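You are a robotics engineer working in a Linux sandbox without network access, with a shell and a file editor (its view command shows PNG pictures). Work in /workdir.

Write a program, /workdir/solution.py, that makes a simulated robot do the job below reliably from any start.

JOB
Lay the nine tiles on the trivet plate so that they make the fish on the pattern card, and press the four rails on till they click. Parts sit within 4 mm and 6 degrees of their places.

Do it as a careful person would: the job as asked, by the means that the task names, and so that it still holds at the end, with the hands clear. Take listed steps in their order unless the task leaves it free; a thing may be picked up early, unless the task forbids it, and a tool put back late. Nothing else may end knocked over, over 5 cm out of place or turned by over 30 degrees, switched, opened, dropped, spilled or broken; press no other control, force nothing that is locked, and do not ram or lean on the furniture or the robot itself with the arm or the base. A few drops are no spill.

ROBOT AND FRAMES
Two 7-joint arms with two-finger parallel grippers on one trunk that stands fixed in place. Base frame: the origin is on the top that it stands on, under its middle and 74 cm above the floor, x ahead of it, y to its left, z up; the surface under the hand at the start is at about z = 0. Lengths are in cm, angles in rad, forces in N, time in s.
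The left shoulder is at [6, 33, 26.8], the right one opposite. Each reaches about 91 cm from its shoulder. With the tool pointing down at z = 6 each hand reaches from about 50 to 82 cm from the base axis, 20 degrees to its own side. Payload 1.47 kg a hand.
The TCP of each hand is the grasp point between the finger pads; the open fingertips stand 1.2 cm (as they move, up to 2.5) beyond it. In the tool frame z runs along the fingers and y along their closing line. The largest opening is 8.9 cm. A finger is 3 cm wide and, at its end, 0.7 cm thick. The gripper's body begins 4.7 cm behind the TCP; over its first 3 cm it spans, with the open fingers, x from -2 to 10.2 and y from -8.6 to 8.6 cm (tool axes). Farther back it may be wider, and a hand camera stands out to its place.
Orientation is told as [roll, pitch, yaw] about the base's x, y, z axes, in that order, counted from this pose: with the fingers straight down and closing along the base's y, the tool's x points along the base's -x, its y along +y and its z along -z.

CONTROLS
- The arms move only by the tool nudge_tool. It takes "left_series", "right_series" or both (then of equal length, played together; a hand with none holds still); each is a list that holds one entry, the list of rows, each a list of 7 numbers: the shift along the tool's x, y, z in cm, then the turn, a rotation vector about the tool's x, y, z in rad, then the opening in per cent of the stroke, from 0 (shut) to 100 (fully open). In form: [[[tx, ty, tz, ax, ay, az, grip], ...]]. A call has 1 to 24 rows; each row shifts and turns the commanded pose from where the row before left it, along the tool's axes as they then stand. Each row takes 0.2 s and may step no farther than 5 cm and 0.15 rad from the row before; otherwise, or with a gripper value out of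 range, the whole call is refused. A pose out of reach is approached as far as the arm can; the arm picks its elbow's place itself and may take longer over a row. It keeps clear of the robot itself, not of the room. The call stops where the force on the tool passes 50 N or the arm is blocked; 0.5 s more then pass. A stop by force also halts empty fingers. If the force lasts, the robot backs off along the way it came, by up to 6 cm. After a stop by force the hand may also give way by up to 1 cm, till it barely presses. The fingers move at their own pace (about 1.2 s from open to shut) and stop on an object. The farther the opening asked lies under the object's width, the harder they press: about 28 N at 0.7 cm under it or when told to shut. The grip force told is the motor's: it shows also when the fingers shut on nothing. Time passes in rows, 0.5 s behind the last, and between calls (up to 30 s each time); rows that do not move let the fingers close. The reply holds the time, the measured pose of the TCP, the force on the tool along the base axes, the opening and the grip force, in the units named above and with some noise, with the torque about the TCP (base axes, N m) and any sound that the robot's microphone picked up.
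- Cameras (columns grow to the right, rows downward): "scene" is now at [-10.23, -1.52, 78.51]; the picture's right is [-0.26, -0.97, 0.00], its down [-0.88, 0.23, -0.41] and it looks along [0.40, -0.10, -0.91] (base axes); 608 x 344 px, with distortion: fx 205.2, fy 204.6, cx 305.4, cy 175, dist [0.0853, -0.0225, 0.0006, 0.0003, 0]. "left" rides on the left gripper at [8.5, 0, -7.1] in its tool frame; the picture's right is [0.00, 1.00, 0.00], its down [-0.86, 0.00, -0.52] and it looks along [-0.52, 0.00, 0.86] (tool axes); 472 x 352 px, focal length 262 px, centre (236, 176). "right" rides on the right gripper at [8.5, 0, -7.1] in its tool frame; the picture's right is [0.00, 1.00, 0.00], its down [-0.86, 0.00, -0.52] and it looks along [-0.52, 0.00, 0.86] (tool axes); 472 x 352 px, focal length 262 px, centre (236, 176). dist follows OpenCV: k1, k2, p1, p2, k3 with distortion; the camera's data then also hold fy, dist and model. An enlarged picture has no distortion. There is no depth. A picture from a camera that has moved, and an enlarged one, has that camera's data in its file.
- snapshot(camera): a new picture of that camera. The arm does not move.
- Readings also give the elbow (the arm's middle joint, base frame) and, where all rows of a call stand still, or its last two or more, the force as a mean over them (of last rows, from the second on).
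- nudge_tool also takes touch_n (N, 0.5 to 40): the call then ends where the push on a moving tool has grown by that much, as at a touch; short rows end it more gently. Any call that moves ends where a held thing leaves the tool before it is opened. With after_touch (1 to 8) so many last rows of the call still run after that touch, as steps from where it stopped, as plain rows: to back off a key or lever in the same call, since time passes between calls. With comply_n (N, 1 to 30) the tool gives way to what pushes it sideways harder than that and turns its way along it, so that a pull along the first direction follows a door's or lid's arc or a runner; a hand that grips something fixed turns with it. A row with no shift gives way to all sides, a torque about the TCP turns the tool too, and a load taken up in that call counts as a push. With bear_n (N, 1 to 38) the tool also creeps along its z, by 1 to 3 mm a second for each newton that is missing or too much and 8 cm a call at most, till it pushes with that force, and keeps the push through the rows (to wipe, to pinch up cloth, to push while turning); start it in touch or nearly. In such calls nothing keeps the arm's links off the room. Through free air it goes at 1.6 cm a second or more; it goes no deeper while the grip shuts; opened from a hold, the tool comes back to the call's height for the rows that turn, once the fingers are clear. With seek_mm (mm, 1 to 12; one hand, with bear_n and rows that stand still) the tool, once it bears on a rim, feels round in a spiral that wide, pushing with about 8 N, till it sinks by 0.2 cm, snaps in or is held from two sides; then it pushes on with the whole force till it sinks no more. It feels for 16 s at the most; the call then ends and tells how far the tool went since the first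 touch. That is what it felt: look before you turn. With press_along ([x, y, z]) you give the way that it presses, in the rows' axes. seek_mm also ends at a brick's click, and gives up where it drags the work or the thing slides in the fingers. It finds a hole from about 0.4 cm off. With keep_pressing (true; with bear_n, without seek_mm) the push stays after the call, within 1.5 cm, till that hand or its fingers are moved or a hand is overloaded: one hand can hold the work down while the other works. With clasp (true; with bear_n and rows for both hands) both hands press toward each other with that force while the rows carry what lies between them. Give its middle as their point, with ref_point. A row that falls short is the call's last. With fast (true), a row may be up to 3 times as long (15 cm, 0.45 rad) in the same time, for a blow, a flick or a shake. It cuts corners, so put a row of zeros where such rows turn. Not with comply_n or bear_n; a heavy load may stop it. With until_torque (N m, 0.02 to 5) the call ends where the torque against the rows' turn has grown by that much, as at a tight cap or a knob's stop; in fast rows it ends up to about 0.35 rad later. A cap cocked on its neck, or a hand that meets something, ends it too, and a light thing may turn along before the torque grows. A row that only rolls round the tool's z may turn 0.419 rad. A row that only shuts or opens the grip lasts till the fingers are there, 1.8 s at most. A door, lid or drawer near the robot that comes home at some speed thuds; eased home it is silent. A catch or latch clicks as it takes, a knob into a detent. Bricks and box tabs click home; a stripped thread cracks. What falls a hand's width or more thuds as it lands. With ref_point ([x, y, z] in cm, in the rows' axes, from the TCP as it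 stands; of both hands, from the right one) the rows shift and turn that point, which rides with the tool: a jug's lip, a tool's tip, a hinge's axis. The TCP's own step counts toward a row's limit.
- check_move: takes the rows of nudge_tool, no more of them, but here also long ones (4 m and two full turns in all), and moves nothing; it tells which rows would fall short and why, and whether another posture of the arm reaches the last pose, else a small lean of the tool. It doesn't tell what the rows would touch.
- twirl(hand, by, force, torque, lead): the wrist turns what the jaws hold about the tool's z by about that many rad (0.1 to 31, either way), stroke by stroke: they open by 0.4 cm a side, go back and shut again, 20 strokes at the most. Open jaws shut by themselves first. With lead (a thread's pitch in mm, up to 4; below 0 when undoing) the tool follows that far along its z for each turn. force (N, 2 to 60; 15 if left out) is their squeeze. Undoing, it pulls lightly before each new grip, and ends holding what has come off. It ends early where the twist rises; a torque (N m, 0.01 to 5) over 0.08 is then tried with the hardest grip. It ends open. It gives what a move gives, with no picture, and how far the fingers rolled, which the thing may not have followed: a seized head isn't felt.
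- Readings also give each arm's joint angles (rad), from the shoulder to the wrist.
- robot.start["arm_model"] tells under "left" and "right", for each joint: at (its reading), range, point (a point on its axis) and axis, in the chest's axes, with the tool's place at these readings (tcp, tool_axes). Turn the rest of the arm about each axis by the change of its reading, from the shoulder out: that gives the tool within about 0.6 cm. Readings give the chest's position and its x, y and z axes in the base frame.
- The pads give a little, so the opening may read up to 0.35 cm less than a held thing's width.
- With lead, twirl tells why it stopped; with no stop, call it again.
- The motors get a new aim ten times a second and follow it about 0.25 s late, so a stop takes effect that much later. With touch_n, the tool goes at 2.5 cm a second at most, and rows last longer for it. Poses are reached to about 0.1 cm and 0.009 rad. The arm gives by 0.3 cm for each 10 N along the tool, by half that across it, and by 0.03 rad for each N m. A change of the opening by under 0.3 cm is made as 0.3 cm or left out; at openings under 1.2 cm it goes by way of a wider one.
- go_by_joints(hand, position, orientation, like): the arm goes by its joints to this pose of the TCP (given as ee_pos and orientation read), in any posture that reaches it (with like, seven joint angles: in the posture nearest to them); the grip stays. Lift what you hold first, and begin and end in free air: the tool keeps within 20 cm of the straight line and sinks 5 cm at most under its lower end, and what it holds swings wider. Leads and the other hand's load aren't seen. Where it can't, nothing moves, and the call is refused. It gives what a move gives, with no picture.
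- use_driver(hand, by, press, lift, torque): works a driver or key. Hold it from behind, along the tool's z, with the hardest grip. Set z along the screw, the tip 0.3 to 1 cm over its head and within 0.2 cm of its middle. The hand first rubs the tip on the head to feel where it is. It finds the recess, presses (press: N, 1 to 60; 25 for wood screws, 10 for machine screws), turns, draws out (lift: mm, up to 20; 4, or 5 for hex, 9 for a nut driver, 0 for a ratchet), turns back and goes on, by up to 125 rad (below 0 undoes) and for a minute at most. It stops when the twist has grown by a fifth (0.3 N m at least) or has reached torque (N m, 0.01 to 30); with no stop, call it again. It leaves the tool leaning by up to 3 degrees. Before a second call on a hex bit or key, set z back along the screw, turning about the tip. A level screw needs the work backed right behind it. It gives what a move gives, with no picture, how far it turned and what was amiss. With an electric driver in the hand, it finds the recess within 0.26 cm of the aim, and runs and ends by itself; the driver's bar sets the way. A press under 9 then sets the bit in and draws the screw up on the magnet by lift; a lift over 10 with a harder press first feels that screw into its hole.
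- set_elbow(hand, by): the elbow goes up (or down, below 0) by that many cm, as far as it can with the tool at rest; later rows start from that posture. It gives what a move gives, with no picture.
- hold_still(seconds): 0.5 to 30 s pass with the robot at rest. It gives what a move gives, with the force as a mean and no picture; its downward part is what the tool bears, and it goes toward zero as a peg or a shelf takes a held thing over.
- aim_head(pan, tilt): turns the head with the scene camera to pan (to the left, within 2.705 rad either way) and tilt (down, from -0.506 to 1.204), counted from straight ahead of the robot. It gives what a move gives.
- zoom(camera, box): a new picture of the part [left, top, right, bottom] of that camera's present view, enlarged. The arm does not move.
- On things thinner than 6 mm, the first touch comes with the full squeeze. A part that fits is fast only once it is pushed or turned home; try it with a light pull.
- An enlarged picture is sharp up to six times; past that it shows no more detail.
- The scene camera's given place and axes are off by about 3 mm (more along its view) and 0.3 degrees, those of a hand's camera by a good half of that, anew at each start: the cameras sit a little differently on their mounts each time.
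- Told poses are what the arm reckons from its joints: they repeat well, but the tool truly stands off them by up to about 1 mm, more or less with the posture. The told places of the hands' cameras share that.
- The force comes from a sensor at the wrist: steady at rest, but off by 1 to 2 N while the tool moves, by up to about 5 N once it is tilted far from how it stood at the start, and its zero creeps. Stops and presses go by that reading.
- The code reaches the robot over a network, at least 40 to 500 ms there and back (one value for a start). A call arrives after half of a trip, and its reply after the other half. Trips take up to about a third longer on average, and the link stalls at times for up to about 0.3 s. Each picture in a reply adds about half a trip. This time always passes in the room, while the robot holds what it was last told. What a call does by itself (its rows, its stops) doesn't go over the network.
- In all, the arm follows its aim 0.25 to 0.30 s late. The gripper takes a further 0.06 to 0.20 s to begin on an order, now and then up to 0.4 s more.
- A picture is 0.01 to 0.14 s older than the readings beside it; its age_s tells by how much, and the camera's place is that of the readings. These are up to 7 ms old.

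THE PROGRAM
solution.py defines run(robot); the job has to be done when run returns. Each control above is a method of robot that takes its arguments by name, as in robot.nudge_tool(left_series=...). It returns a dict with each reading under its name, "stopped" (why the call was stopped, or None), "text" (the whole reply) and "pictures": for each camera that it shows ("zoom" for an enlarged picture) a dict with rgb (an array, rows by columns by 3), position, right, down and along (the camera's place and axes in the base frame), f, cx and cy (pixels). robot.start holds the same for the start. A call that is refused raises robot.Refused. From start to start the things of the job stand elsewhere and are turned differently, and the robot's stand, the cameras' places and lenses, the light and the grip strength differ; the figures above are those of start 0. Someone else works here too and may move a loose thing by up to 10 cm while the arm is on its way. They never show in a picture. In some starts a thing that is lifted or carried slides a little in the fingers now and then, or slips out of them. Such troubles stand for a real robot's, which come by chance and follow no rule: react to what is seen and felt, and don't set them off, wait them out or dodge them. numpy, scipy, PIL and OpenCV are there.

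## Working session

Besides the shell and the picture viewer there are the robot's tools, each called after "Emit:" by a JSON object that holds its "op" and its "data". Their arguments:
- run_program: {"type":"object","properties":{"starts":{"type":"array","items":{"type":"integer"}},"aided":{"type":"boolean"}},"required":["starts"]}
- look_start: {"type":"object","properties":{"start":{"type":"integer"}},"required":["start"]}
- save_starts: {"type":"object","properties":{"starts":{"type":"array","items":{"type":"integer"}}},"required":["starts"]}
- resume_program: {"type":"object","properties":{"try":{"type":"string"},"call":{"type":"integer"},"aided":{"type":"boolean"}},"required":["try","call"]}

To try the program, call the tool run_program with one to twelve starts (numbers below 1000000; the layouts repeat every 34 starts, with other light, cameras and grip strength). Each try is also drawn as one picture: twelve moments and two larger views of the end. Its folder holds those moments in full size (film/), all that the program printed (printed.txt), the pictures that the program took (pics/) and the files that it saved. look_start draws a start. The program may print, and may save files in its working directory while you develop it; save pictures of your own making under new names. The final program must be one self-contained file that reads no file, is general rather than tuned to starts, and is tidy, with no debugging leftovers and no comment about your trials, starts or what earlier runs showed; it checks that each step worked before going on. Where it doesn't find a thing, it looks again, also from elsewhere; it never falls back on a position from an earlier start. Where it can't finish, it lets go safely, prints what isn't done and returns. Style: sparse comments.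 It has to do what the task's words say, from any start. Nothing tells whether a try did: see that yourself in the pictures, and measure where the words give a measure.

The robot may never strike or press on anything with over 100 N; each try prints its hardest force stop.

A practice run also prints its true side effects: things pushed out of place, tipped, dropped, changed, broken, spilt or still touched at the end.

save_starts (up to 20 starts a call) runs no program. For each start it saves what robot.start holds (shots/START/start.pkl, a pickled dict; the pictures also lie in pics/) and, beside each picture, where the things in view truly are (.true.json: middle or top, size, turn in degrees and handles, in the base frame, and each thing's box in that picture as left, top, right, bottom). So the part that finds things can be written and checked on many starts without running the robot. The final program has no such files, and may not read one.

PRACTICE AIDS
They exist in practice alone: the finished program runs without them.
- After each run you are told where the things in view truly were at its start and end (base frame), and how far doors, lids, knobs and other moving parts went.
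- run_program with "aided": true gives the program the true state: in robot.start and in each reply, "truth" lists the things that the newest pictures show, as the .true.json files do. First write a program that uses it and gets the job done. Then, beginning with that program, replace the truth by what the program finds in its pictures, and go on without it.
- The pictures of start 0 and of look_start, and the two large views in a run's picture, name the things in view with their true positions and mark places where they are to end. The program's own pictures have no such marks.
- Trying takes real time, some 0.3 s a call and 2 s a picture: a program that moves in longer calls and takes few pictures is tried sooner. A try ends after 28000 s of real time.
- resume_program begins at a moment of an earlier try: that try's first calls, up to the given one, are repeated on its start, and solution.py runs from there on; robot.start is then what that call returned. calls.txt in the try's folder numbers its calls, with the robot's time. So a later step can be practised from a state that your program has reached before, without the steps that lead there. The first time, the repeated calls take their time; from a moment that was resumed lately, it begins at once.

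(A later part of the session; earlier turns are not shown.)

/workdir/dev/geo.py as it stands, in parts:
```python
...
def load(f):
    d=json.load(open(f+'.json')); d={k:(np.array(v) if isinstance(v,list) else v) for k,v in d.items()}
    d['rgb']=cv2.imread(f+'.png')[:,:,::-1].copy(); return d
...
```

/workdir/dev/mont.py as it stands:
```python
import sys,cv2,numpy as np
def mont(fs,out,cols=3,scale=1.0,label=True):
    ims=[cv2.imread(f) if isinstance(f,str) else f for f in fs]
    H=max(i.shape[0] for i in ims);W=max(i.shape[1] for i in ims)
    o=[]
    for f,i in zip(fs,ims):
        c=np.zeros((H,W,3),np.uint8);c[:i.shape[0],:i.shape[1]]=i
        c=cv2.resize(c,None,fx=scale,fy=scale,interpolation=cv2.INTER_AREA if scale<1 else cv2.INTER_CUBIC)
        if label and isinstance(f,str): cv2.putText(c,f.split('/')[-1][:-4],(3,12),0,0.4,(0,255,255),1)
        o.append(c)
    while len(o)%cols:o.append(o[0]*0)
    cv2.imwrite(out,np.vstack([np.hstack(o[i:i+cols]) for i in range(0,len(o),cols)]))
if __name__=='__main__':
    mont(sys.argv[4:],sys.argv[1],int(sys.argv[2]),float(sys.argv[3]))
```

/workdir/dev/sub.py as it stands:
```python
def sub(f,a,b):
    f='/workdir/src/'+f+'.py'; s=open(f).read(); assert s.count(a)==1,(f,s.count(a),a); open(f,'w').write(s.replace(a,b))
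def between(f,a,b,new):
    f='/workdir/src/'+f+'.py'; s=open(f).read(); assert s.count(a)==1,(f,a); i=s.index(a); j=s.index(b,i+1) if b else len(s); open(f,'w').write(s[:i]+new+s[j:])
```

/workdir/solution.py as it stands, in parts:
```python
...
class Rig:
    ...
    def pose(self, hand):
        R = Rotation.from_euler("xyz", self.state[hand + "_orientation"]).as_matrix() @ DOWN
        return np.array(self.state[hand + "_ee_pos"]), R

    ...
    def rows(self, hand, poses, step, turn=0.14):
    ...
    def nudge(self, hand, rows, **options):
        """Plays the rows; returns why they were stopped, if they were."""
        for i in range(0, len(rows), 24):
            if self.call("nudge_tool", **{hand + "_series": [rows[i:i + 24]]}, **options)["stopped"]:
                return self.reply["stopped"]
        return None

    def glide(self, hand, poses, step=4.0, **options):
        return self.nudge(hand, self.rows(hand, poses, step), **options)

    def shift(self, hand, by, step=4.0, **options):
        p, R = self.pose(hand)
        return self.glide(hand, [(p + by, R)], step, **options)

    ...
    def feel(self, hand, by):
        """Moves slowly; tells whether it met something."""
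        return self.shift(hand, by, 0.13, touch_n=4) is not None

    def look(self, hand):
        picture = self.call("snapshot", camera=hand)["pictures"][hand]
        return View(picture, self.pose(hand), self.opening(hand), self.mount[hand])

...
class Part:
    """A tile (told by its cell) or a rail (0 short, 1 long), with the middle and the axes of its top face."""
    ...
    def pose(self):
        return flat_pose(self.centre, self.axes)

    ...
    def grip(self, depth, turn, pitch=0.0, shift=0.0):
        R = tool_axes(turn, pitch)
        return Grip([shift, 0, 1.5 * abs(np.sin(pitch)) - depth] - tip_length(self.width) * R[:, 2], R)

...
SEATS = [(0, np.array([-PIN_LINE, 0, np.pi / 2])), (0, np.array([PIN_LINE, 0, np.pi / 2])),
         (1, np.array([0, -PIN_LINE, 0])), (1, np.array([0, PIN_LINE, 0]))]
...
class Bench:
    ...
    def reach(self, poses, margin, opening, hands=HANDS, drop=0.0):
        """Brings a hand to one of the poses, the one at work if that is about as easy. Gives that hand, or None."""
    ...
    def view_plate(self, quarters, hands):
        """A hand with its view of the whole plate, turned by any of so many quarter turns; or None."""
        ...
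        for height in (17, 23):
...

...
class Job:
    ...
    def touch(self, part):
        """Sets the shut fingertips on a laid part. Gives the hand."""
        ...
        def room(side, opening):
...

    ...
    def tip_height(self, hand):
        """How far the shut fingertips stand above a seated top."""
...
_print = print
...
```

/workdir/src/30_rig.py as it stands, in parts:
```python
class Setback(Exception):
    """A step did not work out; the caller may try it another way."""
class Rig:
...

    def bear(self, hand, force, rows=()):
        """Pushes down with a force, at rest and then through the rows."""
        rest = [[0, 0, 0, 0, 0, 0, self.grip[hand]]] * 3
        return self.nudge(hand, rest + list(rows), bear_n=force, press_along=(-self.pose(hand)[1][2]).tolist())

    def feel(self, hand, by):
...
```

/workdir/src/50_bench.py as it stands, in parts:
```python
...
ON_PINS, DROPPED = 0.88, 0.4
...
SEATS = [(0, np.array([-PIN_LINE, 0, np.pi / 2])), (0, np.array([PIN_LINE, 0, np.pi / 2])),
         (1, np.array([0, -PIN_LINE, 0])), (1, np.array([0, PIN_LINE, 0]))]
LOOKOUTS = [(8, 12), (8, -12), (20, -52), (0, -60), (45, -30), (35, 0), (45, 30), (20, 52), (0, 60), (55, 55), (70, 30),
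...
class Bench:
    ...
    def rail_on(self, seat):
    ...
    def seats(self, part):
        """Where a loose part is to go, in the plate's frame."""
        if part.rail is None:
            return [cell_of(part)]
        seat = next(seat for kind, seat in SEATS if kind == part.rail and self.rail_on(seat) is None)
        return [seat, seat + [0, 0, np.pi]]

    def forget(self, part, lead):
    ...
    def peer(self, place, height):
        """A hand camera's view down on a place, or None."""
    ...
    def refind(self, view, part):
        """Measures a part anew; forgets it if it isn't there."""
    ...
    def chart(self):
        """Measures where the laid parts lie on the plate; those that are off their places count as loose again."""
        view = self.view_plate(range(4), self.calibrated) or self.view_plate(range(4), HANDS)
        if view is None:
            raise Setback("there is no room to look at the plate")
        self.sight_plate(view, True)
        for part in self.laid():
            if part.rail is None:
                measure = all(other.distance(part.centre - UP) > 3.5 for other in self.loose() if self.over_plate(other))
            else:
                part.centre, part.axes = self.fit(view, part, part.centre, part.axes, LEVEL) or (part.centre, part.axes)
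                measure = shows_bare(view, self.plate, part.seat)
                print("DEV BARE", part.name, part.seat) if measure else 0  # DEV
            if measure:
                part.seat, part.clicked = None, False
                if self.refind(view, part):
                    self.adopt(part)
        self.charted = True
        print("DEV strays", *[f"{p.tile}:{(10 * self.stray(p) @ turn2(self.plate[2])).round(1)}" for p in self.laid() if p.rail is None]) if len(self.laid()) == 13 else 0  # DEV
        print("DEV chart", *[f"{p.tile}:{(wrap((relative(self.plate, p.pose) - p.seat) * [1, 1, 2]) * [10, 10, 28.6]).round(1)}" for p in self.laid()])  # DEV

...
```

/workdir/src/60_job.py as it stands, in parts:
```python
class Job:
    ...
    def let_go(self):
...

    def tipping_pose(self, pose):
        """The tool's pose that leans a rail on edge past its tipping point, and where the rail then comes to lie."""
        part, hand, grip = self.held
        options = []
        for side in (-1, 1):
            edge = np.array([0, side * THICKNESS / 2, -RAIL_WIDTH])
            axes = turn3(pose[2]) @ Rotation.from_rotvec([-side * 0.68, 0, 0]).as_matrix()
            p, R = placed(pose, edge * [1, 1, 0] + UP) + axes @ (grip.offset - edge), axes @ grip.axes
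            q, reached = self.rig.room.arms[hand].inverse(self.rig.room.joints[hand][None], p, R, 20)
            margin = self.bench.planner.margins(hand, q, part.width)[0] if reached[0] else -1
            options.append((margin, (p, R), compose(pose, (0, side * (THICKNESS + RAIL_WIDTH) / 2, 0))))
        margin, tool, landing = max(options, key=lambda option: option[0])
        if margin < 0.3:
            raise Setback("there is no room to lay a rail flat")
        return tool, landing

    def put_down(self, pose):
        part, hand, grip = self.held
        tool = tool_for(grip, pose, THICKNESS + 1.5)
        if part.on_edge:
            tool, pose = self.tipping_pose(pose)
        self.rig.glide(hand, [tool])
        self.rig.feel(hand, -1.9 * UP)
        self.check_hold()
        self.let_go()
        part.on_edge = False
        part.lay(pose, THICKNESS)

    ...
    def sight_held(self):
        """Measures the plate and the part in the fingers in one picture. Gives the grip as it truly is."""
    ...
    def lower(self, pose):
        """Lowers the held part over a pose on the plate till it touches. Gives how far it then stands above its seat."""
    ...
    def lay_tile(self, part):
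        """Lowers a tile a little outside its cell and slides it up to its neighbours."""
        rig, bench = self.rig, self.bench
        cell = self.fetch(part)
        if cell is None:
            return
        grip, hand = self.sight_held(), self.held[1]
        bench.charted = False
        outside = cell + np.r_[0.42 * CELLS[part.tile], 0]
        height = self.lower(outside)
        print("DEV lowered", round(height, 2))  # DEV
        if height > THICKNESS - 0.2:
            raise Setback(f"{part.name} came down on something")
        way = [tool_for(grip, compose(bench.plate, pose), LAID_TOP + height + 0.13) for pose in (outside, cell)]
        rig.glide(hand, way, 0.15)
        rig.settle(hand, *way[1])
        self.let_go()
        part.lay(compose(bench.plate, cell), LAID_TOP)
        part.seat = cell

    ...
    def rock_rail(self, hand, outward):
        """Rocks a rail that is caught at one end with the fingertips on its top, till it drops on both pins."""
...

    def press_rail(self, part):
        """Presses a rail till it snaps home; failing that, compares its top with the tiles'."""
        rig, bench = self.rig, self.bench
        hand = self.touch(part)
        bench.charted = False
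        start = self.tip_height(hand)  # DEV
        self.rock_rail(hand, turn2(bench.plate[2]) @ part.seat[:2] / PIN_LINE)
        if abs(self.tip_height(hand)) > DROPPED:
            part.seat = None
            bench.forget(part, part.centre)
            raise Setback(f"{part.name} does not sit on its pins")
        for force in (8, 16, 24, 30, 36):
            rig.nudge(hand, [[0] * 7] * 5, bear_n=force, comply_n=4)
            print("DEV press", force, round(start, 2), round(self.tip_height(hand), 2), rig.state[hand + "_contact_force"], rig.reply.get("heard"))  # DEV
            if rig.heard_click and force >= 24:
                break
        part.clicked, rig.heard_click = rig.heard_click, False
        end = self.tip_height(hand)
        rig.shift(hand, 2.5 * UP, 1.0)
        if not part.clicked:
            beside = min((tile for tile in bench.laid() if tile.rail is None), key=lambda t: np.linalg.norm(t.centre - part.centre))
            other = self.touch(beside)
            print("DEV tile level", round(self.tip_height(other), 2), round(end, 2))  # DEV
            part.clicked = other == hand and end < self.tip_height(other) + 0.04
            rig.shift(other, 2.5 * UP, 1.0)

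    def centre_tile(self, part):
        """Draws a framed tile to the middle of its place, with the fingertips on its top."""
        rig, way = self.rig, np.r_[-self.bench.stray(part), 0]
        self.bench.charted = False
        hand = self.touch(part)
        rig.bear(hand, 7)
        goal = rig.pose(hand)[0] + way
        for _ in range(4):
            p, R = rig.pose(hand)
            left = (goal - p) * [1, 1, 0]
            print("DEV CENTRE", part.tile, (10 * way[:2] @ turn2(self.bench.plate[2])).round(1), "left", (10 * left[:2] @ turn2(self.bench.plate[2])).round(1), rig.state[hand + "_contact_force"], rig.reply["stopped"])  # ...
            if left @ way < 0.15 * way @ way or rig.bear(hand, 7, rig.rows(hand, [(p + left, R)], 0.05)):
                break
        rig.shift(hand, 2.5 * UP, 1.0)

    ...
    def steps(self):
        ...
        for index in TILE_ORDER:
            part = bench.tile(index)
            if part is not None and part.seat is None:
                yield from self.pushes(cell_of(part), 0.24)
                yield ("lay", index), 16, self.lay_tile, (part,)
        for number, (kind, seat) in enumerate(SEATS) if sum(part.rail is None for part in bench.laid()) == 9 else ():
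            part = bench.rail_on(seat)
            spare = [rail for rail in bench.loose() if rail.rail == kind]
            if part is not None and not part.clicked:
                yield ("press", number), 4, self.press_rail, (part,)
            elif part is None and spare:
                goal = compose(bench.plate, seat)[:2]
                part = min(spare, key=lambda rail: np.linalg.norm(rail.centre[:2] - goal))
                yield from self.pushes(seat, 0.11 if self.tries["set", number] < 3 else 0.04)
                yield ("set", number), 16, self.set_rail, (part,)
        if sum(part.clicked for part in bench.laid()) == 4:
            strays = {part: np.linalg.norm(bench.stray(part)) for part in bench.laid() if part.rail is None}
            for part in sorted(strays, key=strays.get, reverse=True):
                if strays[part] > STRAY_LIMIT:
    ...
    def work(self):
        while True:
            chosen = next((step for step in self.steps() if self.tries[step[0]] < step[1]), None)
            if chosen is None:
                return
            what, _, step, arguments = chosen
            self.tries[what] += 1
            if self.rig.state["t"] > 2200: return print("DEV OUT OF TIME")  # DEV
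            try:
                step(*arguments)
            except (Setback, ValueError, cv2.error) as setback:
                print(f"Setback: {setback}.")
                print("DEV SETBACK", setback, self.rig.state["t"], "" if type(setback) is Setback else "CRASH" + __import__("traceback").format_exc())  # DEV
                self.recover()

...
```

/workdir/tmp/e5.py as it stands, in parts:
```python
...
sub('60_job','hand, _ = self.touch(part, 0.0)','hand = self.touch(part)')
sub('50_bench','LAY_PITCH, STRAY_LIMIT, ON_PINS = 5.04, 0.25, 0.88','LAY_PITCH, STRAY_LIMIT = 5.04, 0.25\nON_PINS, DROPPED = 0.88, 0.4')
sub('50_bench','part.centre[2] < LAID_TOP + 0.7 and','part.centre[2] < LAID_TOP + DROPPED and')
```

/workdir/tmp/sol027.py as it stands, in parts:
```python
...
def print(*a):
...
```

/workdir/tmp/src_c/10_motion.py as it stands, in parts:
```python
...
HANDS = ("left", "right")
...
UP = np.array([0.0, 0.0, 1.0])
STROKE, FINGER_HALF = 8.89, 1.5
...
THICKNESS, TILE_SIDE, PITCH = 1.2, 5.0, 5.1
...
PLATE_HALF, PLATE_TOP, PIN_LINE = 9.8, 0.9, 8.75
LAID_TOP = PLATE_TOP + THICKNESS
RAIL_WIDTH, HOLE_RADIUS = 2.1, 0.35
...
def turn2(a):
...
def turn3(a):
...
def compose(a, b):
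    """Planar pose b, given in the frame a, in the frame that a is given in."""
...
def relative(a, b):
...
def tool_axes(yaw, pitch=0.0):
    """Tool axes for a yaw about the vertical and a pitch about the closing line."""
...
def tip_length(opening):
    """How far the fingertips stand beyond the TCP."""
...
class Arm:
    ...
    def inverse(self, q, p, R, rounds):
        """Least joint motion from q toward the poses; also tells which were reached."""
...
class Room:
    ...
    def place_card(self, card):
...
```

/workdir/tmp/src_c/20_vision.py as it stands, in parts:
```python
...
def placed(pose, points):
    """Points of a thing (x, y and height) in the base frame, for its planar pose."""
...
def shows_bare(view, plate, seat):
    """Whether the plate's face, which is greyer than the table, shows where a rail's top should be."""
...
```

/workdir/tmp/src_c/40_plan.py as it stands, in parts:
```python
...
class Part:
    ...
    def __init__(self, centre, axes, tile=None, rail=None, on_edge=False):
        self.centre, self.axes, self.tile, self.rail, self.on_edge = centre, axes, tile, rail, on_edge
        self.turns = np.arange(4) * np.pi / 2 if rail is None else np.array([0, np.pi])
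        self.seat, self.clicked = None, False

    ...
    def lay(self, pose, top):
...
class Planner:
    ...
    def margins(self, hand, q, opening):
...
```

View /workdir/tmp/m47.png

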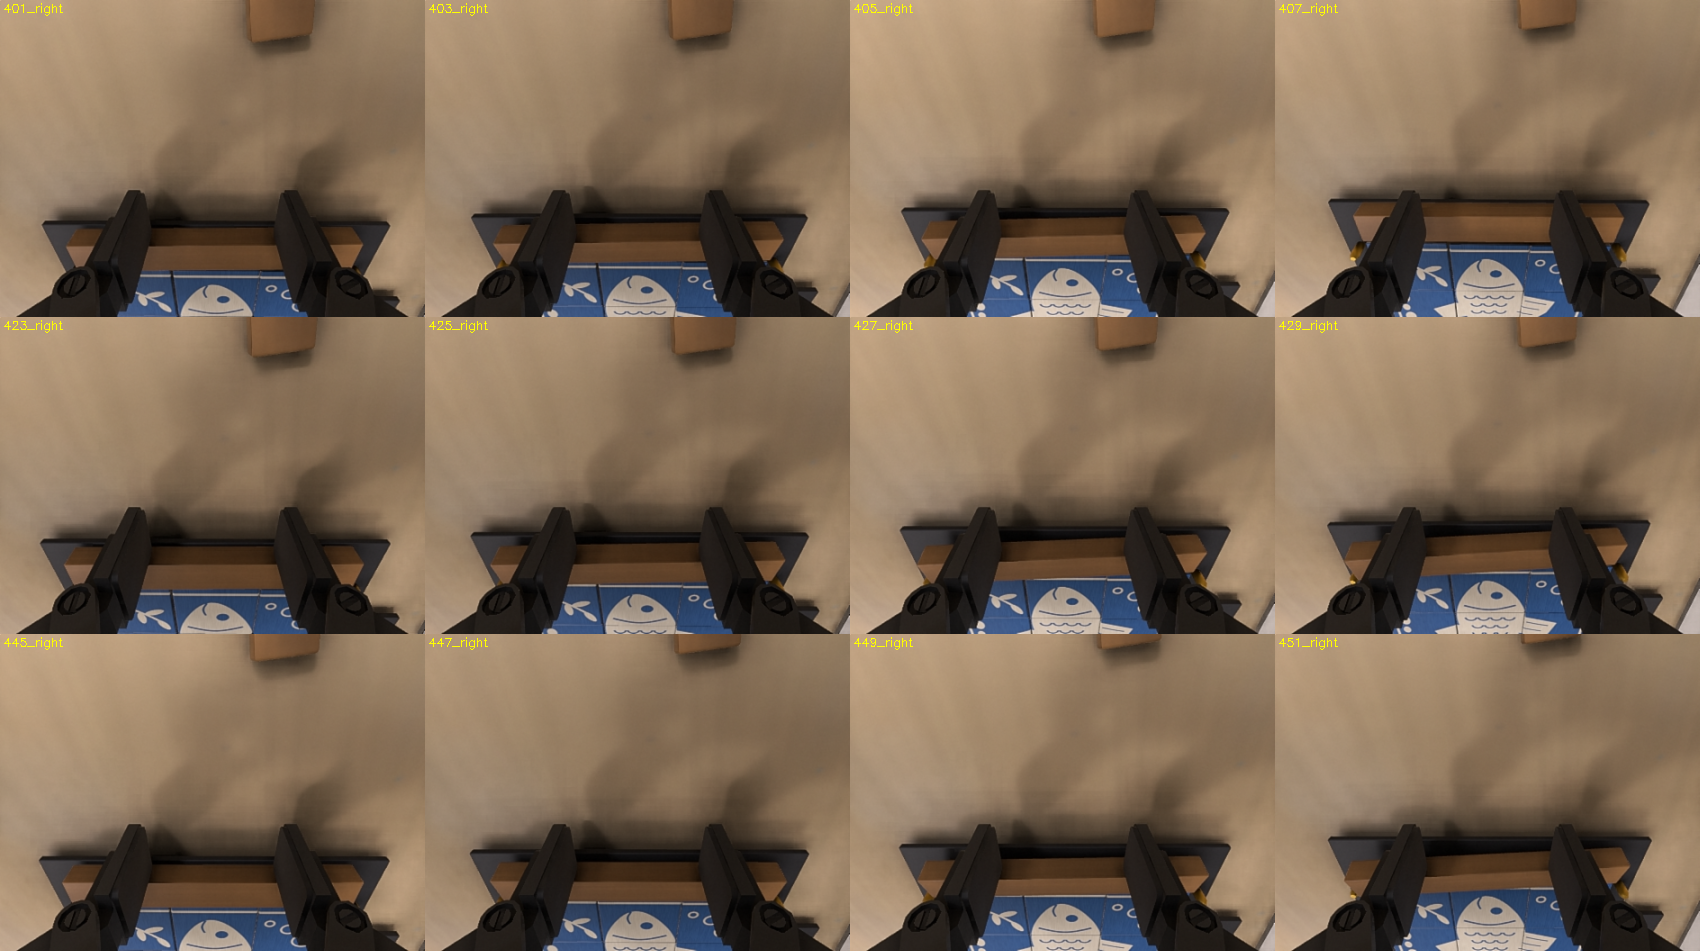

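```bash
cd /workdir && grep -n "def tool_axes" -A8 src/10_motion.py && sed -n 1,45p src/10_motion.py && cat dev/build.sh && grep -n "^[A-Z_, ]* = " src/20_vision.py && cat > dev/lifttest.py <<'EOF'


def _run(robot):
    import pickle
    if "arm_model" not in robot.start:
        robot.start["arm_model"] = pickle.load(open("/workdir/shots/77/start.pkl", "rb"))["arm_model"]
    job = Job(robot)
    rig, bench = job.rig, job.bench
    bench.room.place_card(np.array([63.1, -2.5, np.radians(-44)]))
    bench.plate, bench.plate_known = np.array([40.0, -16.16, -0.923]), True
    bench.working, bench.calibrated = {"right"}, {"right"}
    rig.grip["right"] = 0
    q = compose(bench.plate, SEATS[0][1])
    part = Part(np.r_[q[:2], LAID_TOP], turn3(q[2]), rail=0)
    part.seat = SEATS[0][1]
    bench.parts.append(part)
    outward = np.r_[turn2(bench.plate[2]) @ part.seat[:2] / PIN_LINE, 0]
    along = np.cross(UP, outward)
    for force, opening, lean in ((6, 5.0, 0.2), (6, 0.0, 0.2), (9, 5.0, 0.2)):
        corner = np.r_[bench.plate[:2], PLATE_TOP + 0.15] + (PLATE_HALF + 0.4) * outward
        yaw = np.arctan2(outward[1], outward[0])
        poses = []
        for turn in (0, np.pi):
            R = Rotation.from_rotvec(lean * along).as_matrix() @ tool_axes(yaw + turn)
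            poses.append((corner - R @ (-FINGER_HALF * np.sign(R[:, 0] @ outward), 0, tip_length(opening)), R))
        _print("z.out", poses[0][1][:, 2] @ outward)
        hand = bench.reach([(p + 4.5 * UP, R) for p, R in poses], 0.7, opening, drop=4.5)
        begin, R = max(poses, key=lambda pose: pose[1][:, 0] @ rig.pose(hand)[1][:, 0])
        rig.glide(hand, [(begin + 1.4 * UP, R)])
        rig.feel(hand, -1.4 * UP)
        press = (R.T @ -outward).tolist()
        def show(s):
            _print(s, ((rig.pose(hand)[0] - begin) @ np.array([outward, UP]).T).round(2), (np.array(rig.state[hand + "_contact_force"]) @ np.array([outward, UP]).T).round(1), rig.reply["stopped"])
        show("down")
        rig.nudge(hand, [[0, 0, 0, 0, 0, 0, rig.grip[hand]]] * 8, bear_n=force, press_along=press)
        show("bear")
        for k in range(2):
            rig.nudge(hand, rig.rows(hand, [(rig.pose(hand)[0] + (1.2, 0.9)[k] * UP, R)], 0.15), bear_n=force, press_along=press)
            show("up")
            rig.look(hand)
        rig.shift(hand, 0.5 * outward + 0.2 * UP)
        rig.shift(hand, 4 * UP)
        rig.look(hand)
        hand = job.touch(part)
        _print(force, "height", job.tip_height(hand))
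        high = job.tip_height(hand) > 0.7 or job.tip_height(hand) < -0.3
        rig.shift(hand, 3 * UP)
        if high:
            break
    bench.view_plate(range(4), HANDS)
EOF
dev/build.sh dev/lifttest.py && tail -5 solution.py
```

```text
72:def tool_axes(yaw, pitch=0.0):
73-    """Tool axes for a yaw about the vertical and a pitch about the closing line."""
74-    yaw, pitch = np.broadcast_arrays(yaw, pitch)
75-    angles = np.stack([pitch.ravel(), yaw.ravel()], 1)
76-    return (Rotation.from_euler("yz", angles).as_matrix() @ DOWN).reshape(yaw.shape + (3, 3))
77-
78-
79-def tip_length(opening):
80-    """How far the fingertips stand beyond the TCP."""
"""Lays the nine tiles on the trivet plate after the pattern card and presses the four rails on."""
import contextlib
import heapq
import itertools
from collections import Counter, namedtuple

import cv2
import numpy as np
from scipy import ndimage
from scipy.optimize import least_squares
from scipy.spatial import ConvexHull
from scipy.spatial.transform import Rotation

HANDS = ("left", "right")
DOWN = np.diag([-1.0, 1.0, -1.0])
UP = np.array([0.0, 0.0, 1.0])
STROKE, FINGER_HALF = 8.89, 1.5
CAMERA_AT = np.array([8.5, 0.0, -7.1])
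CAMERA_TILT = 0.543

# Balls over the links: which frame, along the link, along the joint's axis, radius.
LINK_BALLS = [(0, -7, 0, 5.2), (0, 0, 1.5, 5.8), (1, 0, 7.5, 5.6), (1, 6, 7.5, 5.4), (1, 13, 7, 5.2), (1, 14, 1, 5.2),
              (1, 19, 0, 5.2), (1, 25, 0, 5.4), (2, 0, -1.5, 5.6), (4, 0, -8.0, 5.2), (3, -31, -7.5, 5.2),
              (3, -26, -4, 5.4), (3, -20, 0, 4.8), (3, -14, 0, 4.6), (5, -8, 3, 5.0), (5, 0, 5.5, 4.8),
              (5, 0, -1, 5.2), (6, 0, 0, 5.0)]
LINK_RADII = np.array([b[3] for b in LINK_BALLS])

CARD_LEAN = np.radians(30)
CARD_FOOT, CARD_HALF, CARD_TOP, CARD_BACK = -9.9, 21.0, 27.0, 10.0
CARD_PICTURE, CARD_SCALE = (-7.5, 14.0), 1.15
BORDER, FACE_SCALE = 7.06, 0.993
PATTERN_SCALE, PATTERN_HALF = 25, 195
SQUARE = np.array([(-1, -1), (1, -1), (1, 1), (-1, 1)], float)
TABLE_LOW, TABLE_HIGH = (-25, -85), (95, 85)

LEVEL, RAISED, ANYHOW = [0, 1, 5], [0, 1, 2, 5], [0, 1, 2, 3, 4, 5]

THICKNESS, TILE_SIDE, PITCH = 1.2, 5.0, 5.1
CELLS = np.array([(x, y) for y in (1, 0, -1) for x in (-1, 0, 1)], float)
PLATE_HALF, PLATE_TOP, PIN_LINE = 9.8, 0.9, 8.75
LAID_TOP = PLATE_TOP + THICKNESS
RAIL_WIDTH, HOLE_RADIUS = 2.1, 0.35
RAIL_HALF, RAIL_HOLES = (7.65, 9.8), (5.05, 6.05)
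PINS = np.vstack([SQUARE * (PIN_LINE, RAIL_HOLES[0]), SQUARE * (RAIL_HOLES[1], PIN_LINE)])

#!/bin/bash
cd /workdir
if [ "$1" = final ]; then cat src/*.py | grep -v '# DEV$' > solution.py; else cat src/*.py dev/log.py "$@" > solution.py; fi
python -m pyflakes solution.py 2>/dev/null; python -c "import ast;ast.parse(open('/workdir/solution.py').read())"; wc -l solution.py
26:        R = self.tool[1]
187:    H = cv2.getPerspectiveTransform(np.float32(1.5 * PITCH * SQUARE), np.float32(corners))
202:        H = cv2.getPerspectiveTransform(np.float32(BORDER * SQUARE), np.float32(mapped(H, meets[:, :2] / meets[:, 2:])))
212:    SCALE, ANGLES = 5, np.radians(np.arange(0, 360, 10))
330:        J = np.array([(misfit(x + d) - misfit(x - d)) / (2 * probe) for d in probe * np.eye(len(x))]).T
2276 solution.py
        high = job.tip_height(hand) > 0.7 or job.tip_height(hand) < -0.3
        rig.shift(hand, 3 * UP)
        if high:
            break
    bench.view_plate(range(4), HANDS)
```

Emit:
{"op": "resume_program", "data": {"try": "041_start77", "call": 344}}

```text
start 77: the program ran to its end; ended at 671 s after 37 calls; force stops 1, the hardest at 50 N; side effects: none; picture: runs/048_start77/film.png
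truly, at the start (base frame, cm): trivet plate middle [41.5, -15.1, 1.0], turned -53.0 degrees; sgraffito tile middle [42.4, -51.8, 0.6], turned 33.0 degrees; sgraffito tile middle [11.0, -4.9, 0.6], turned 177.0 degrees; sgraffito tile middle [25.1, -5.9, 0.6], turned -62.0 degrees; sgraffito tile middle [54.5, -40.9, 0.6], turned 174.0 degrees; sgraffito tile middle [21.4, -20.0, 0.6], turned -48.0 degrees; sgraffito tile middle [59.6, -21.5, 0.6], turned 11.0 degrees; sgraffito tile middle [33.5, -38.5, 0.6], turned -12.0 degrees; sgraffito tile middle [9.5, 7.6, 0.6], turned 112.0 degrees; sgraffito tile middle [22.7, -34.9, 0.6], turned 117.0 degrees; long rail middle [23.5, 7.4, 0.6], turned -46.0 degrees; short rail middle [27.6, 12.4, 0.6], turned -124.0 degrees; long rail middle [49.0, -34.7, 0.6], turned -126.0 degrees; short rail middle [63.7, -38.5, 0.6], turned 37.0 degrees; pattern card middle [63.1, -2.5, 13.3], turned -44.0 degrees
truly, at the end (base frame, cm): trivet plate middle [41.6, -15.2, 1.0], turned -53.0 degrees; sgraffito tile middle [41.3, -9.3, 1.5], turned -52.0 degrees; sgraffito tile middle [44.4, -13.3, 1.5], turned -52.0 degrees; sgraffito tile middle [47.4, -17.3, 1.5], turned -53.0 degrees; sgraffito tile middle [37.6, -12.7, 1.5], turned -52.0 degrees; sgraffito tile middle [40.6, -16.7, 1.5], turned -52.0 degrees; sgraffito tile middle [43.7, -20.6, 1.5], turned -52.0 degrees; sgraffito tile middle [33.8, -16.1, 1.5], turned -51.0 degrees; sgraffito tile middle [36.8, -20.0, 1.5], turned -51.0 degrees; sgraffito tile middle [39.9, -24.0, 1.5], turned -51.0 degrees; long rail middle [23.5, 7.4, 0.6], turned -46.0 degrees; short rail middle [35.3, -9.7, 2.2], turned 133.0 degrees; long rail middle [49.0, -34.7, 0.6], turned -126.0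 degrees; short rail middle [63.7, -38.5, 0.6], turned 37.0 degrees; pattern card middle [63.1, -2.5, 13.3], turned -44.0 degrees
z.out -0.19866933079506124
down [-0.    0.12] [-0.7  0. ] None
bear [-0.53  0.05] [ 6.8 -0.6] None
up [-0.66  1.19] [ 4.5 -2.1] None
up [-1.01  2.17] [-0.6 -0.4] None
6 height -0.020000000000000462
z.out -0.19866933079506124
down [0.06 0.03] [-0.5 -0.1] None
bear [-0.63  0.1 ] [5.9 0. ] None
up [-0.75  1.25] [ 3.6 -1.6] None
up [-1.58  2.23] [-0.6 -0.2] None
6 height 0.8499999999999996
```

```bash
cd /workdir && ls runs/048_start77/pics/*.png && python dev/mont.py tmp/m48.png 4 0.9 runs/048_start77/pics/*_right.png
```

```text
runs/048_start77/pics/401_right.png
runs/048_start77/pics/403_right.png
runs/048_start77/pics/406_right.png
runs/048_start77/pics/419_right.png
runs/048_start77/pics/421_right.png
runs/048_start77/pics/424_right.png
runs/048_start77/pics/431_right.png
```

View /workdir/tmp/m48.png

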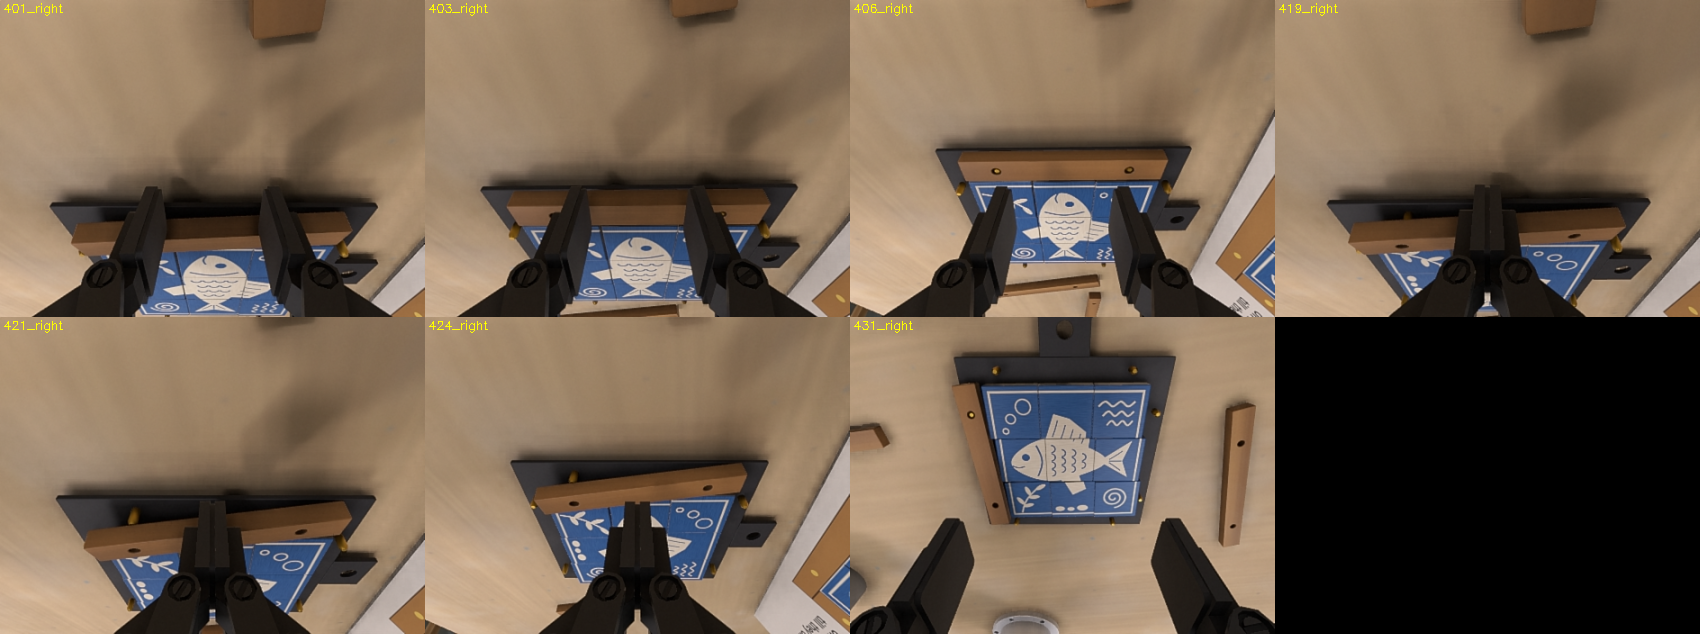

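```bash
cd /workdir && cat dev/misplace.py dev/sub.py dev/sum.sh dev/measure.py
```

```text
_lower = Job.lower
_state = {}


def _bad_lower(self, pose):
    bench, part = self.bench, self.held[0]
    if not _state:
        rng = np.random.default_rng(int(abs(self.rig.robot.start["left_ee_pos"][0] * 1000 + self.rig.robot.start["right_ee_pos"][1] * 777)))
        _state["at"] = {int(rng.integers(9, 11)): 1, int(rng.choice([11, 12, 12])): 1}
        _state["rng"] = rng
    if part.rail is not None and _state["at"].pop(len(bench.laid()), 0):
        out = _state["rng"].choice([0.35, 0.5, 0.5, 0.8, -0.4])
        print("DEV MISPLACE found", len(bench.laid()), out, self.rig.state["t"])
        _lower(self, pose + np.r_[pose[:2] / np.linalg.norm(pose[:2]) * out, 0])
        return 0.7
    return _lower(self, pose)


Job.lower = _bad_lower
def sub(f,a,b):
    f='/workdir/src/'+f+'.py'; s=open(f).read(); assert s.count(a)==1,(f,s.count(a),a); open(f,'w').write(s.replace(a,b))
def between(f,a,b,new):
    f='/workdir/src/'+f+'.py'; s=open(f).read(); assert s.count(a)==1,(f,a); i=s.index(a); j=s.index(b,i+1) if b else len(s); open(f,'w').write(s[:i]+new+s[j:])
#!/bin/bash
# condensed log: only unusual events
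for d in "$@"; do echo "== $d"; grep -E "REST|ASTRAY|SETBACK|DRAG|STAGING|PUSH|REFUSED|CRASH|Error|carry stopped|found|TIME|Stopped|lacks" $d/dev.log | sed 's/DEV //; s/  */ /g' | cut -c1-${W:-130} | uniq -c | sed 's/^ *1 //' ; done
import sys,numpy as np
C=np.array([(x,y) for y in (1,0,-1) for x in (-1,0,1)],float)
def R(a): return np.array([[np.cos(a),-np.sin(a)],[np.sin(a),np.cos(a)]])
for l in open(sys.argv[1]):
    s,*v=l.split(); v=np.array(v,float).reshape(-1,3)
    a=np.radians(v[0,2]); c=v[0,:2]-R(a)@[0,1.8]
    loc=(v[1:,:2]-c)@R(a)
    t=np.linalg.norm(loc[:9]-5.1*C,axis=1).max()*10; t5=np.linalg.norm(loc[:9]-5.0*C,axis=1).max()*10
    turn=np.abs((v[1:10,2]-v[0,2]+180)%360-180).max()
    r=[np.linalg.norm(np.abs(p)-([0,8.75] if k%2==0 else [8.75,0]))*10 for k,p in enumerate(loc[9:])]
    print(s,'tiles max %.1f mm (pitch 5.0: %.1f), %d deg; rails max %.1f mm'%(t,t5,turn,max(r)))
```

```bash
cd /workdir && cp -r src tmp/src_d && cat > tmp/e1.py <<'EOF'
exec(open('/workdir/dev/sub.py').read())
sub('30_rig', '''    def bear(self, hand, force, rows=()):
        """Pushes down with a force, at rest and then through the rows."""
        rest = [[0, 0, 0, 0, 0, 0, self.grip[hand]]] * 3
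        return self.nudge(hand, rest + list(rows), bear_n=force, press_along=(-self.pose(hand)[1][2]).tolist())
''', '''    def bear(self, hand, force, rows=(), way=-UP):
        """Pushes with a force, at rest and then through the rows."""
        rest = [[0, 0, 0, 0, 0, 0, self.grip[hand]]] * 3
        return self.nudge(hand, rest + list(rows), bear_n=force, press_along=(way @ self.pose(hand)[1]).tolist())
''')
sub('40_plan', "self.seat, self.clicked = None, False", "self.seat, self.clicked, self.face_down = None, False, False")
sub('50_bench', "(1, np.array([0, -PIN_LINE, 0])), (1, np.array([0, PIN_LINE, 0]))]", "(1, np.array([0, PIN_LINE, 0])), (1, np.array([0, -PIN_LINE, 0]))]")
sub('50_bench', '''        seat = next(seat for kind, seat in SEATS if kind == part.rail and self.rail_on(seat) is None)
''', '''        empty = [seat for kind, seat in SEATS if kind == part.rail and self.rail_on(seat) is None]
        seat = empty[-1] if part.face_down else empty[0]
''')
sub('50_bench', '''        """Where a loose part is to go, in the plate's frame."""''', '''        """Where a loose part is to go, in the plate's frame; a rail that is to be turned over keeps away from the tab."""''')
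sub('50_bench', "measure = shows_bare(view, self.plate, part.seat)", "measure = part.face_down or not part.clicked and shows_bare(view, self.plate, part.seat)")
sub('50_bench', "                part.seat, part.clicked = None, False\n", "                part.seat = None\n")
between('60_job', "    def press_rail(self, part):", "    def centre_tile(self, part):", '''    def press_rail(self, part):
        """Presses a rail till it snaps home. One that goes right down without a click lies face down."""
        rig, bench = self.rig, self.bench
        hand = self.touch(part)
        bench.charted = False
        start = self.tip_height(hand)  # DEV
        self.rock_rail(hand, turn2(bench.plate[2]) @ part.seat[:2] / PIN_LINE)
        if abs(self.tip_height(hand)) > DROPPED:
            part.seat = None
            bench.forget(part, part.centre)
            raise Setback(f"{part.name} does not sit on its pins")
        for force in (8, 16, 24, 30, 36):
            stopped = rig.nudge(hand, [[0] * 7] * 5, bear_n=force, comply_n=4)
            print("DEV press", force, round(start, 2), round(self.tip_height(hand), 2), rig.state[hand + "_contact_force"], rig.reply.get("heard"))  # DEV
            if rig.heard_click and force >= 24:
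                break
        part.clicked, rig.heard_click = rig.heard_click, False
        part.face_down = not part.clicked and not stopped
        rig.shift(hand, 2.5 * UP, 1.0)

    def pry_rail(self, part):
        """Wipes a rail up and off its pins with a corner of the shut fingers, which keep clear of the plate's tab."""
        rig, bench = self.rig, self.bench
        outward = np.r_[turn2(bench.plate[2]) @ part.seat[:2] / PIN_LINE, 0]
        along = np.cross(UP, outward)
        corner = np.r_[bench.plate[:2], PLATE_TOP + 0.15] + (PLATE_HALF + 0.4) * outward + 3.1 * (part.seat[1] > 0) * along

        def tool(R, rise):
            return corner + rise * UP - R @ (-FINGER_HALF * np.sign(R[:, 0] @ outward), 0, tip_length(0)), R

        upright = tool_axes(np.arctan2(outward[1], outward[0]) + np.array([0, np.pi]))
        hand = bench.reach([tool(R, 4.5) for R in Rotation.from_rotvec(0.2 * along).as_matrix() @ upright], 0.7, 0.0, drop=4.5)
        if hand is None:
            raise Setback(f"there is no room to take {part.name} off again")
        R = rig.pose(hand)[1]
        bench.charted = False
        rig.glide(hand, [tool(R, 1.4)])
        if not rig.feel(hand, -1.4 * UP):
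            rig.bear(hand, 6, way=-outward)
            rig.bear(hand, 6, rig.rows(hand, [(rig.pose(hand)[0] + 2.0 * UP, R)], 0.15), -outward)
        print("DEV PRY", part.seat, hand, ((rig.pose(hand)[0] - tool(R, 0)[0]) @ np.array([outward, UP]).T).round(2), rig.reply["stopped"])  # DEV
        rig.shift(hand, 0.5 * outward)
        rig.shift(hand, 3 * UP)

    def turn_over(self, part, seat):
        """Lets the held rail roll off the pins of a seat, onto its other face or half way there."""
        bench = self.bench
        self.sight_held()
        self.lower(seat * [1.06, 1.06, 1])
        self.let_go()
        part.lay(compose(bench.plate, seat * [1.4, 1.4, 1]), THICKNESS)
        view = bench.peer(part.centre[:2], 25)
        part.face_down = view is not None and bench.refind(view, part) and part.on_edge
        print("DEV TURNED", part in bench.parts, relative(bench.plate, part.pose).round(1), part.centre[2].round(1), "ON EDGE" * part.on_edge)  # DEV

''')
sub('60_job', '''        bench.charted = False
        for out, along in''', '''        bench.charted = False
        if part.face_down:
            return self.turn_over(part, seat)
        for out, along in''')
sub('60_job', '''            if part is not None and not part.clicked:
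                yield ("press", number), 4, self.press_rail, (part,)
''', '''            if part is not None and part.face_down:
                yield ("pry", number), 6, self.pry_rail, (part,)
            elif part is not None and not part.clicked:
                yield ("press", number), 6, self.press_rail, (part,)
''')
between('60_job', "    def tipping_pose(self, pose):", "    def put_down(self, pose):", '''    def tipping_pose(self, pose):
        """The tool's pose that leans a rail on edge past its tipping point, and where the rail then comes to lie."""
        part, hand, grip = self.held
        # A rail gets on edge by rolling off the plate, so the face that was on top looks away from the plate.
        away = np.sign(part.axes[:2, 1] @ (part.centre[:2] - self.bench.plate[:2])) or 1
        for side in (away, -away) if part.face_down else (-away, away):
            edge = np.array([0, side * THICKNESS / 2, -RAIL_WIDTH])
            axes = turn3(pose[2]) @ Rotation.from_rotvec([-side * 0.68, 0, 0]).as_matrix()
            p, R = placed(pose, edge * [1, 1, 0] + UP) + axes @ (grip.offset - edge), axes @ grip.axes
            q, reached = self.rig.room.arms[hand].inverse(self.rig.room.joints[hand][None], p, R, 20)
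            if reached[0] and self.bench.planner.margins(hand, q, part.width)[0] > 0.3:
                print("DEV TIPPING", "away" if side == away else "back", part.face_down)  # DEV
                part.face_down = (side == away) != part.face_down
                return (p, R), compose(pose, (0, side * (THICKNESS + RAIL_WIDTH) / 2, 0))
        raise Setback("there is no room to lay a rail flat")

''')
EOF
python tmp/e1.py && sed -i 's/REST|ASTRAY/PRY|TURNED|TIPPING|SWEEP|STOPPED|REST|ASTRAY/' dev/sum.sh && W=170 dev/sum.sh runs/041_start119 runs/041_start77 runs/041_start121
```

```text
== runs/041_start119
head survey 13 True lacks [] [0, 0, 1, 1]
STAGING [ 36. -27. -0.3] left 4.2 2.2 0.25 [0. 0.6 1.7]
STAGING [ 36. -27. 2.] right 8.9 0.2 0.25 [-0. -0.6 1.7]
DRAG tile 8 [2.1 5.1] left 3.2 [-0.48 0.21 -0.85]
STAGING [ 36. -27. -2.7] left 8.1 1.8 0.5 [1.1 0. 1.8]
carry stopped stopped in row 14 (right hand): the held thing left the tool; the commanded pose is now the measured one [ 29.8 -13.1 5.7]
SETBACK tile 8 is not in the fingers 340.6 
found tile 8 [ 30.1 -13.5 3.3] [ 4. -8.] 
head survey 13 True lacks [] [0, 0, 1, 1]
STAGING [ 36. -27. -2.4] left 1.6 4.6 0.25 [ 0.6 -0. 1.7]
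STAGING [ 36. -27. -2.4] left 2.1 3.3 0.0 [0. 0. 1.4]
PUSH tile 6 right [ 0. -1.] excess 0.46 aim -0.02 0.0 2.8 room 0.48 cam out False
MISPLACE found 9 0.5 618.1
STAGING [ 45. -30. -0.] right 1.6 3.5 0.0 [0. 0. 1.6]
DRAG a short rail [5.1 2.1] left 3.4 [ 0. 0. -1.]
SETBACK a short rail is not where it was seen 647.7 
head survey 12 True lacks [] [0, 1, 1]
found a short rail [37.1 -0.7 1.2] [0. 0.] 
DRAG a short rail [3.5 0. ] left 6.7 [ 0. 0. -1.]
SETBACK a short rail is not where it was seen 716.5 
SWEEP [-8.75 0. 1.57079633] left 6.0
found a short rail [37. -0.9 1.2] [0. 0.] 
head survey 13 True lacks [] [0, 1, 1, 0]
DRAG a short rail [3.5 0. ] left 7.2 [ 0. 0. -1.]
SETBACK a short rail is not where it was seen 758.0 
head survey 12 True lacks [] [0, 1, 1]
found a short rail [36.4 -1.3 1.2] [0. 0.] 
DRAG a short rail [0. 5.5] left 5.7 [ 0. 0. -1.]
STAGING [ 39. -30. 2.5] left 5.4 3.0 0.5 [-2.3 0. 2. ]
DRAG a short rail [0. 5.5] left 6.2 [ 0. 0. -1.]
STAGING [ 39. -30. 2.5] right 0.5 4.8 0.0 [0. 0. 1.6]
PUSH tile 8 right [ 0. -1.] excess 0.14 aim -0.02 0.0 2.8 room 0.48 cam out False
PUSH tile 2 right [0. 1.] excess 0.24 aim -0.02 0.0 2.8 room 0.48 cam out True
PUSH tile 1 right [0. 1.] excess 0.24 aim -0.02 -0.3 2.8 room 0.48 cam out True
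PUSH tile 3 right [0. 1.] excess 0.14 aim -0.02 0.3 2.8 room 0.48 cam out True
MISPLACE found 12 0.8 1077.7
STAGING [ 42. -30. 6.3] right 0.3 4.9 0.0 [0. 0. 1.6]
SETBACK a long rail is not where it was seen 1094.2 
head survey 12 True lacks [] [0, 1, 0]
found a long rail [ 35.6 -15. 1.2] [0. 0.] 
DRAG a long rail [ 3.9 -3.9] left 8.4 [ 0. 0. -1.]
SETBACK a long rail is not where it was seen 1160.9 
SWEEP [0. 8.75 0. ] left 9.6
found a long rail [ 36.7 -15.7 1.2] [0. 0.] 
head survey 13 True lacks [] [0, 1, 0, 1]
DRAG a long rail [ 3.9 -3.9] left 8.4 [ 0. 0. -1.]
STAGING [ 42. -30. 6.3] right 2.5 3.5 0.0 [-3.5 0. 1.6]
DRAG a long rail [ 3.9 -3.9] left 9.3 [ 0. 0. -1.]
STAGING [ 42. -30. 6.3] right 0.2 4.9 0.0 [0. 0. 1.6]
SETBACK a long rail is not where it was seen 1235.0 
      6 head survey 12 True lacks [] [0, 1, 0]
REFUSED right [-0.92 -1.5 -0.01 2.86 -0.02 1.23 0.02] [-1.28 -1.07 0.07 2.65 0.06 1.56 0.05] [ 13. -50. 28.] 2
      4 head survey 12 True lacks [] [0, 1, 0]
== runs/041_start77
head survey 13 True lacks [] [0, 0, 1, 1]
STAGING [ 30. -30. 3.1] right 5.5 2.1 0.5 [-1.1 0. 1.8]
carry stopped stopped in row 9 (left hand): the held thing left the tool; the commanded pose is now the measured one [ 44. -13.1 5.6]
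SETBACK tile 2 is not in the fingers 136.4 
found tile 2 [ 44.4 -13.1 2.1] [0. 0.] 
head survey 13 True lacks [] [0, 0, 1, 1]
carry stopped stopped in row 5 (right hand): the held thing left the tool; the commanded pose is now the measured one [ 52.4 -37.5 5.7]
SETBACK tile 4 is not in the fingers 165.3 
found tile 4 [ 54.7 -40.8 1.2] [0. 0.] 
head survey 13 True lacks [] [0, 0, 1, 1]
STAGING [ 54. -42. 2.] right 4.8 1.9 0.25 [-0. -0.6 1.7]
PUSH tile 4 left [-1. 0.] excess 0.12 aim -0.02 0.0 2.8 room 0.48 cam out False
PUSH tile 1 left [-1. 0.] excess 0.17 aim -0.02 0.0 2.8 room 0.48 cam out False
PUSH tile 7 left [-1. 0.] excess 0.15 aim -0.02 0.0 2.8 room 0.48 cam out False
MISPLACE found 9 0.5 525.5
found a short rail [33.6 -7.7 2.3] [0. 0.] ON EDGE
head survey 13 True lacks [] [0, 1, 1, 0]
STAGING [ 30. -42. 4.5] right 1.7 4.9 0.0 [0. 0. 1.6]
MISPLACE found 12 0.5 753.1
head survey 12 True lacks [] [0, 1, 0]
found a long rail [48.3 -9.9 3.1] [0. 0.] ON EDGE
STAGING [ 45. -39. 3.] right 0.4 3.6 0.0 [0. 0. 1.6]
== runs/041_start121
head survey 12 True lacks [7] [0, 1, 0, 1]
STAGING [27. -6. -2.7] left 1.8 3.3 0.25 [-0.6 0. 1.7]
PUSH tile 4 right [-1. 0.] excess 0.17 aim -0.02 0.0 2.8 room 0.48 cam out True
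MISPLACE found 9 -0.4 437.5
SETBACK a short rail does not sit on its pins 482.4 
found a short rail [ 43.9 -27.7 1.9] [0. 0.] 
head survey 13 True lacks [] [0, 1, 1, 0]
DRAG a short rail [-5.1 -2.1] right 9.0 [ 0. 0. -1.]
SETBACK a short rail is not where it was seen 497.5 
SWEEP [-8.75 0. 1.57079633] right 8.9
found a short rail [ 44.3 -28.6 1.2] [0. 0.] 
head survey 13 True lacks [] [0, 1, 1, 0]
PUSH tile 6 right [1. 0.] excess 0.22 aim -0.02 0.0 2.8 room 0.48 cam out True
PUSH tile 8 left [ 0. -1.] excess 0.12 aim -0.02 0.0 2.8 room 0.48 cam out False
PUSH tile 7 right [ 0. -1.] excess 0.13 aim -0.02 0.3 2.8 room 0.48 cam out False
PUSH tile 9 right [ 0. -1.] excess 0.12 aim -0.02 -0.3 2.8 room 0.48 cam out False
MISPLACE found 11 0.8 732.5
found a long rail [ 53.2 -18.1 2.2] [0. 0.] ON EDGE
head survey 13 True lacks [] [0, 1, 0, 1]
STAGING [30. 6. 1.7] left 9.2 -0.1 0.0 [3.5 0. 1.6]
PUSH tile 3 right [0. 1.] excess 0.13 aim -0.02 0.3 2.8 room 0.48 cam out False
PUSH tile 2 right [0. 1.] excess 0.16 aim -0.02 0.0 2.8 room 0.48 cam out False
PUSH tile 1 right [0. 1.] excess 0.12 aim -0.02 -0.2 2.8 room 0.48 cam out False
PUSH tile 3 right [0. 1.] excess 0.12 aim -0.07 0.3 2.8 room 0.48 cam out False
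PUSH tile 2 right [0. 1.] excess 0.12 aim -0.07 0.0 2.8 room 0.48 cam out False
```

```bash
cd /workdir && sed -i 's/> 2200: return/> 2600: return/' src/60_job.py && dev/build.sh dev/misplace.py
```

```text
2281 solution.py
```

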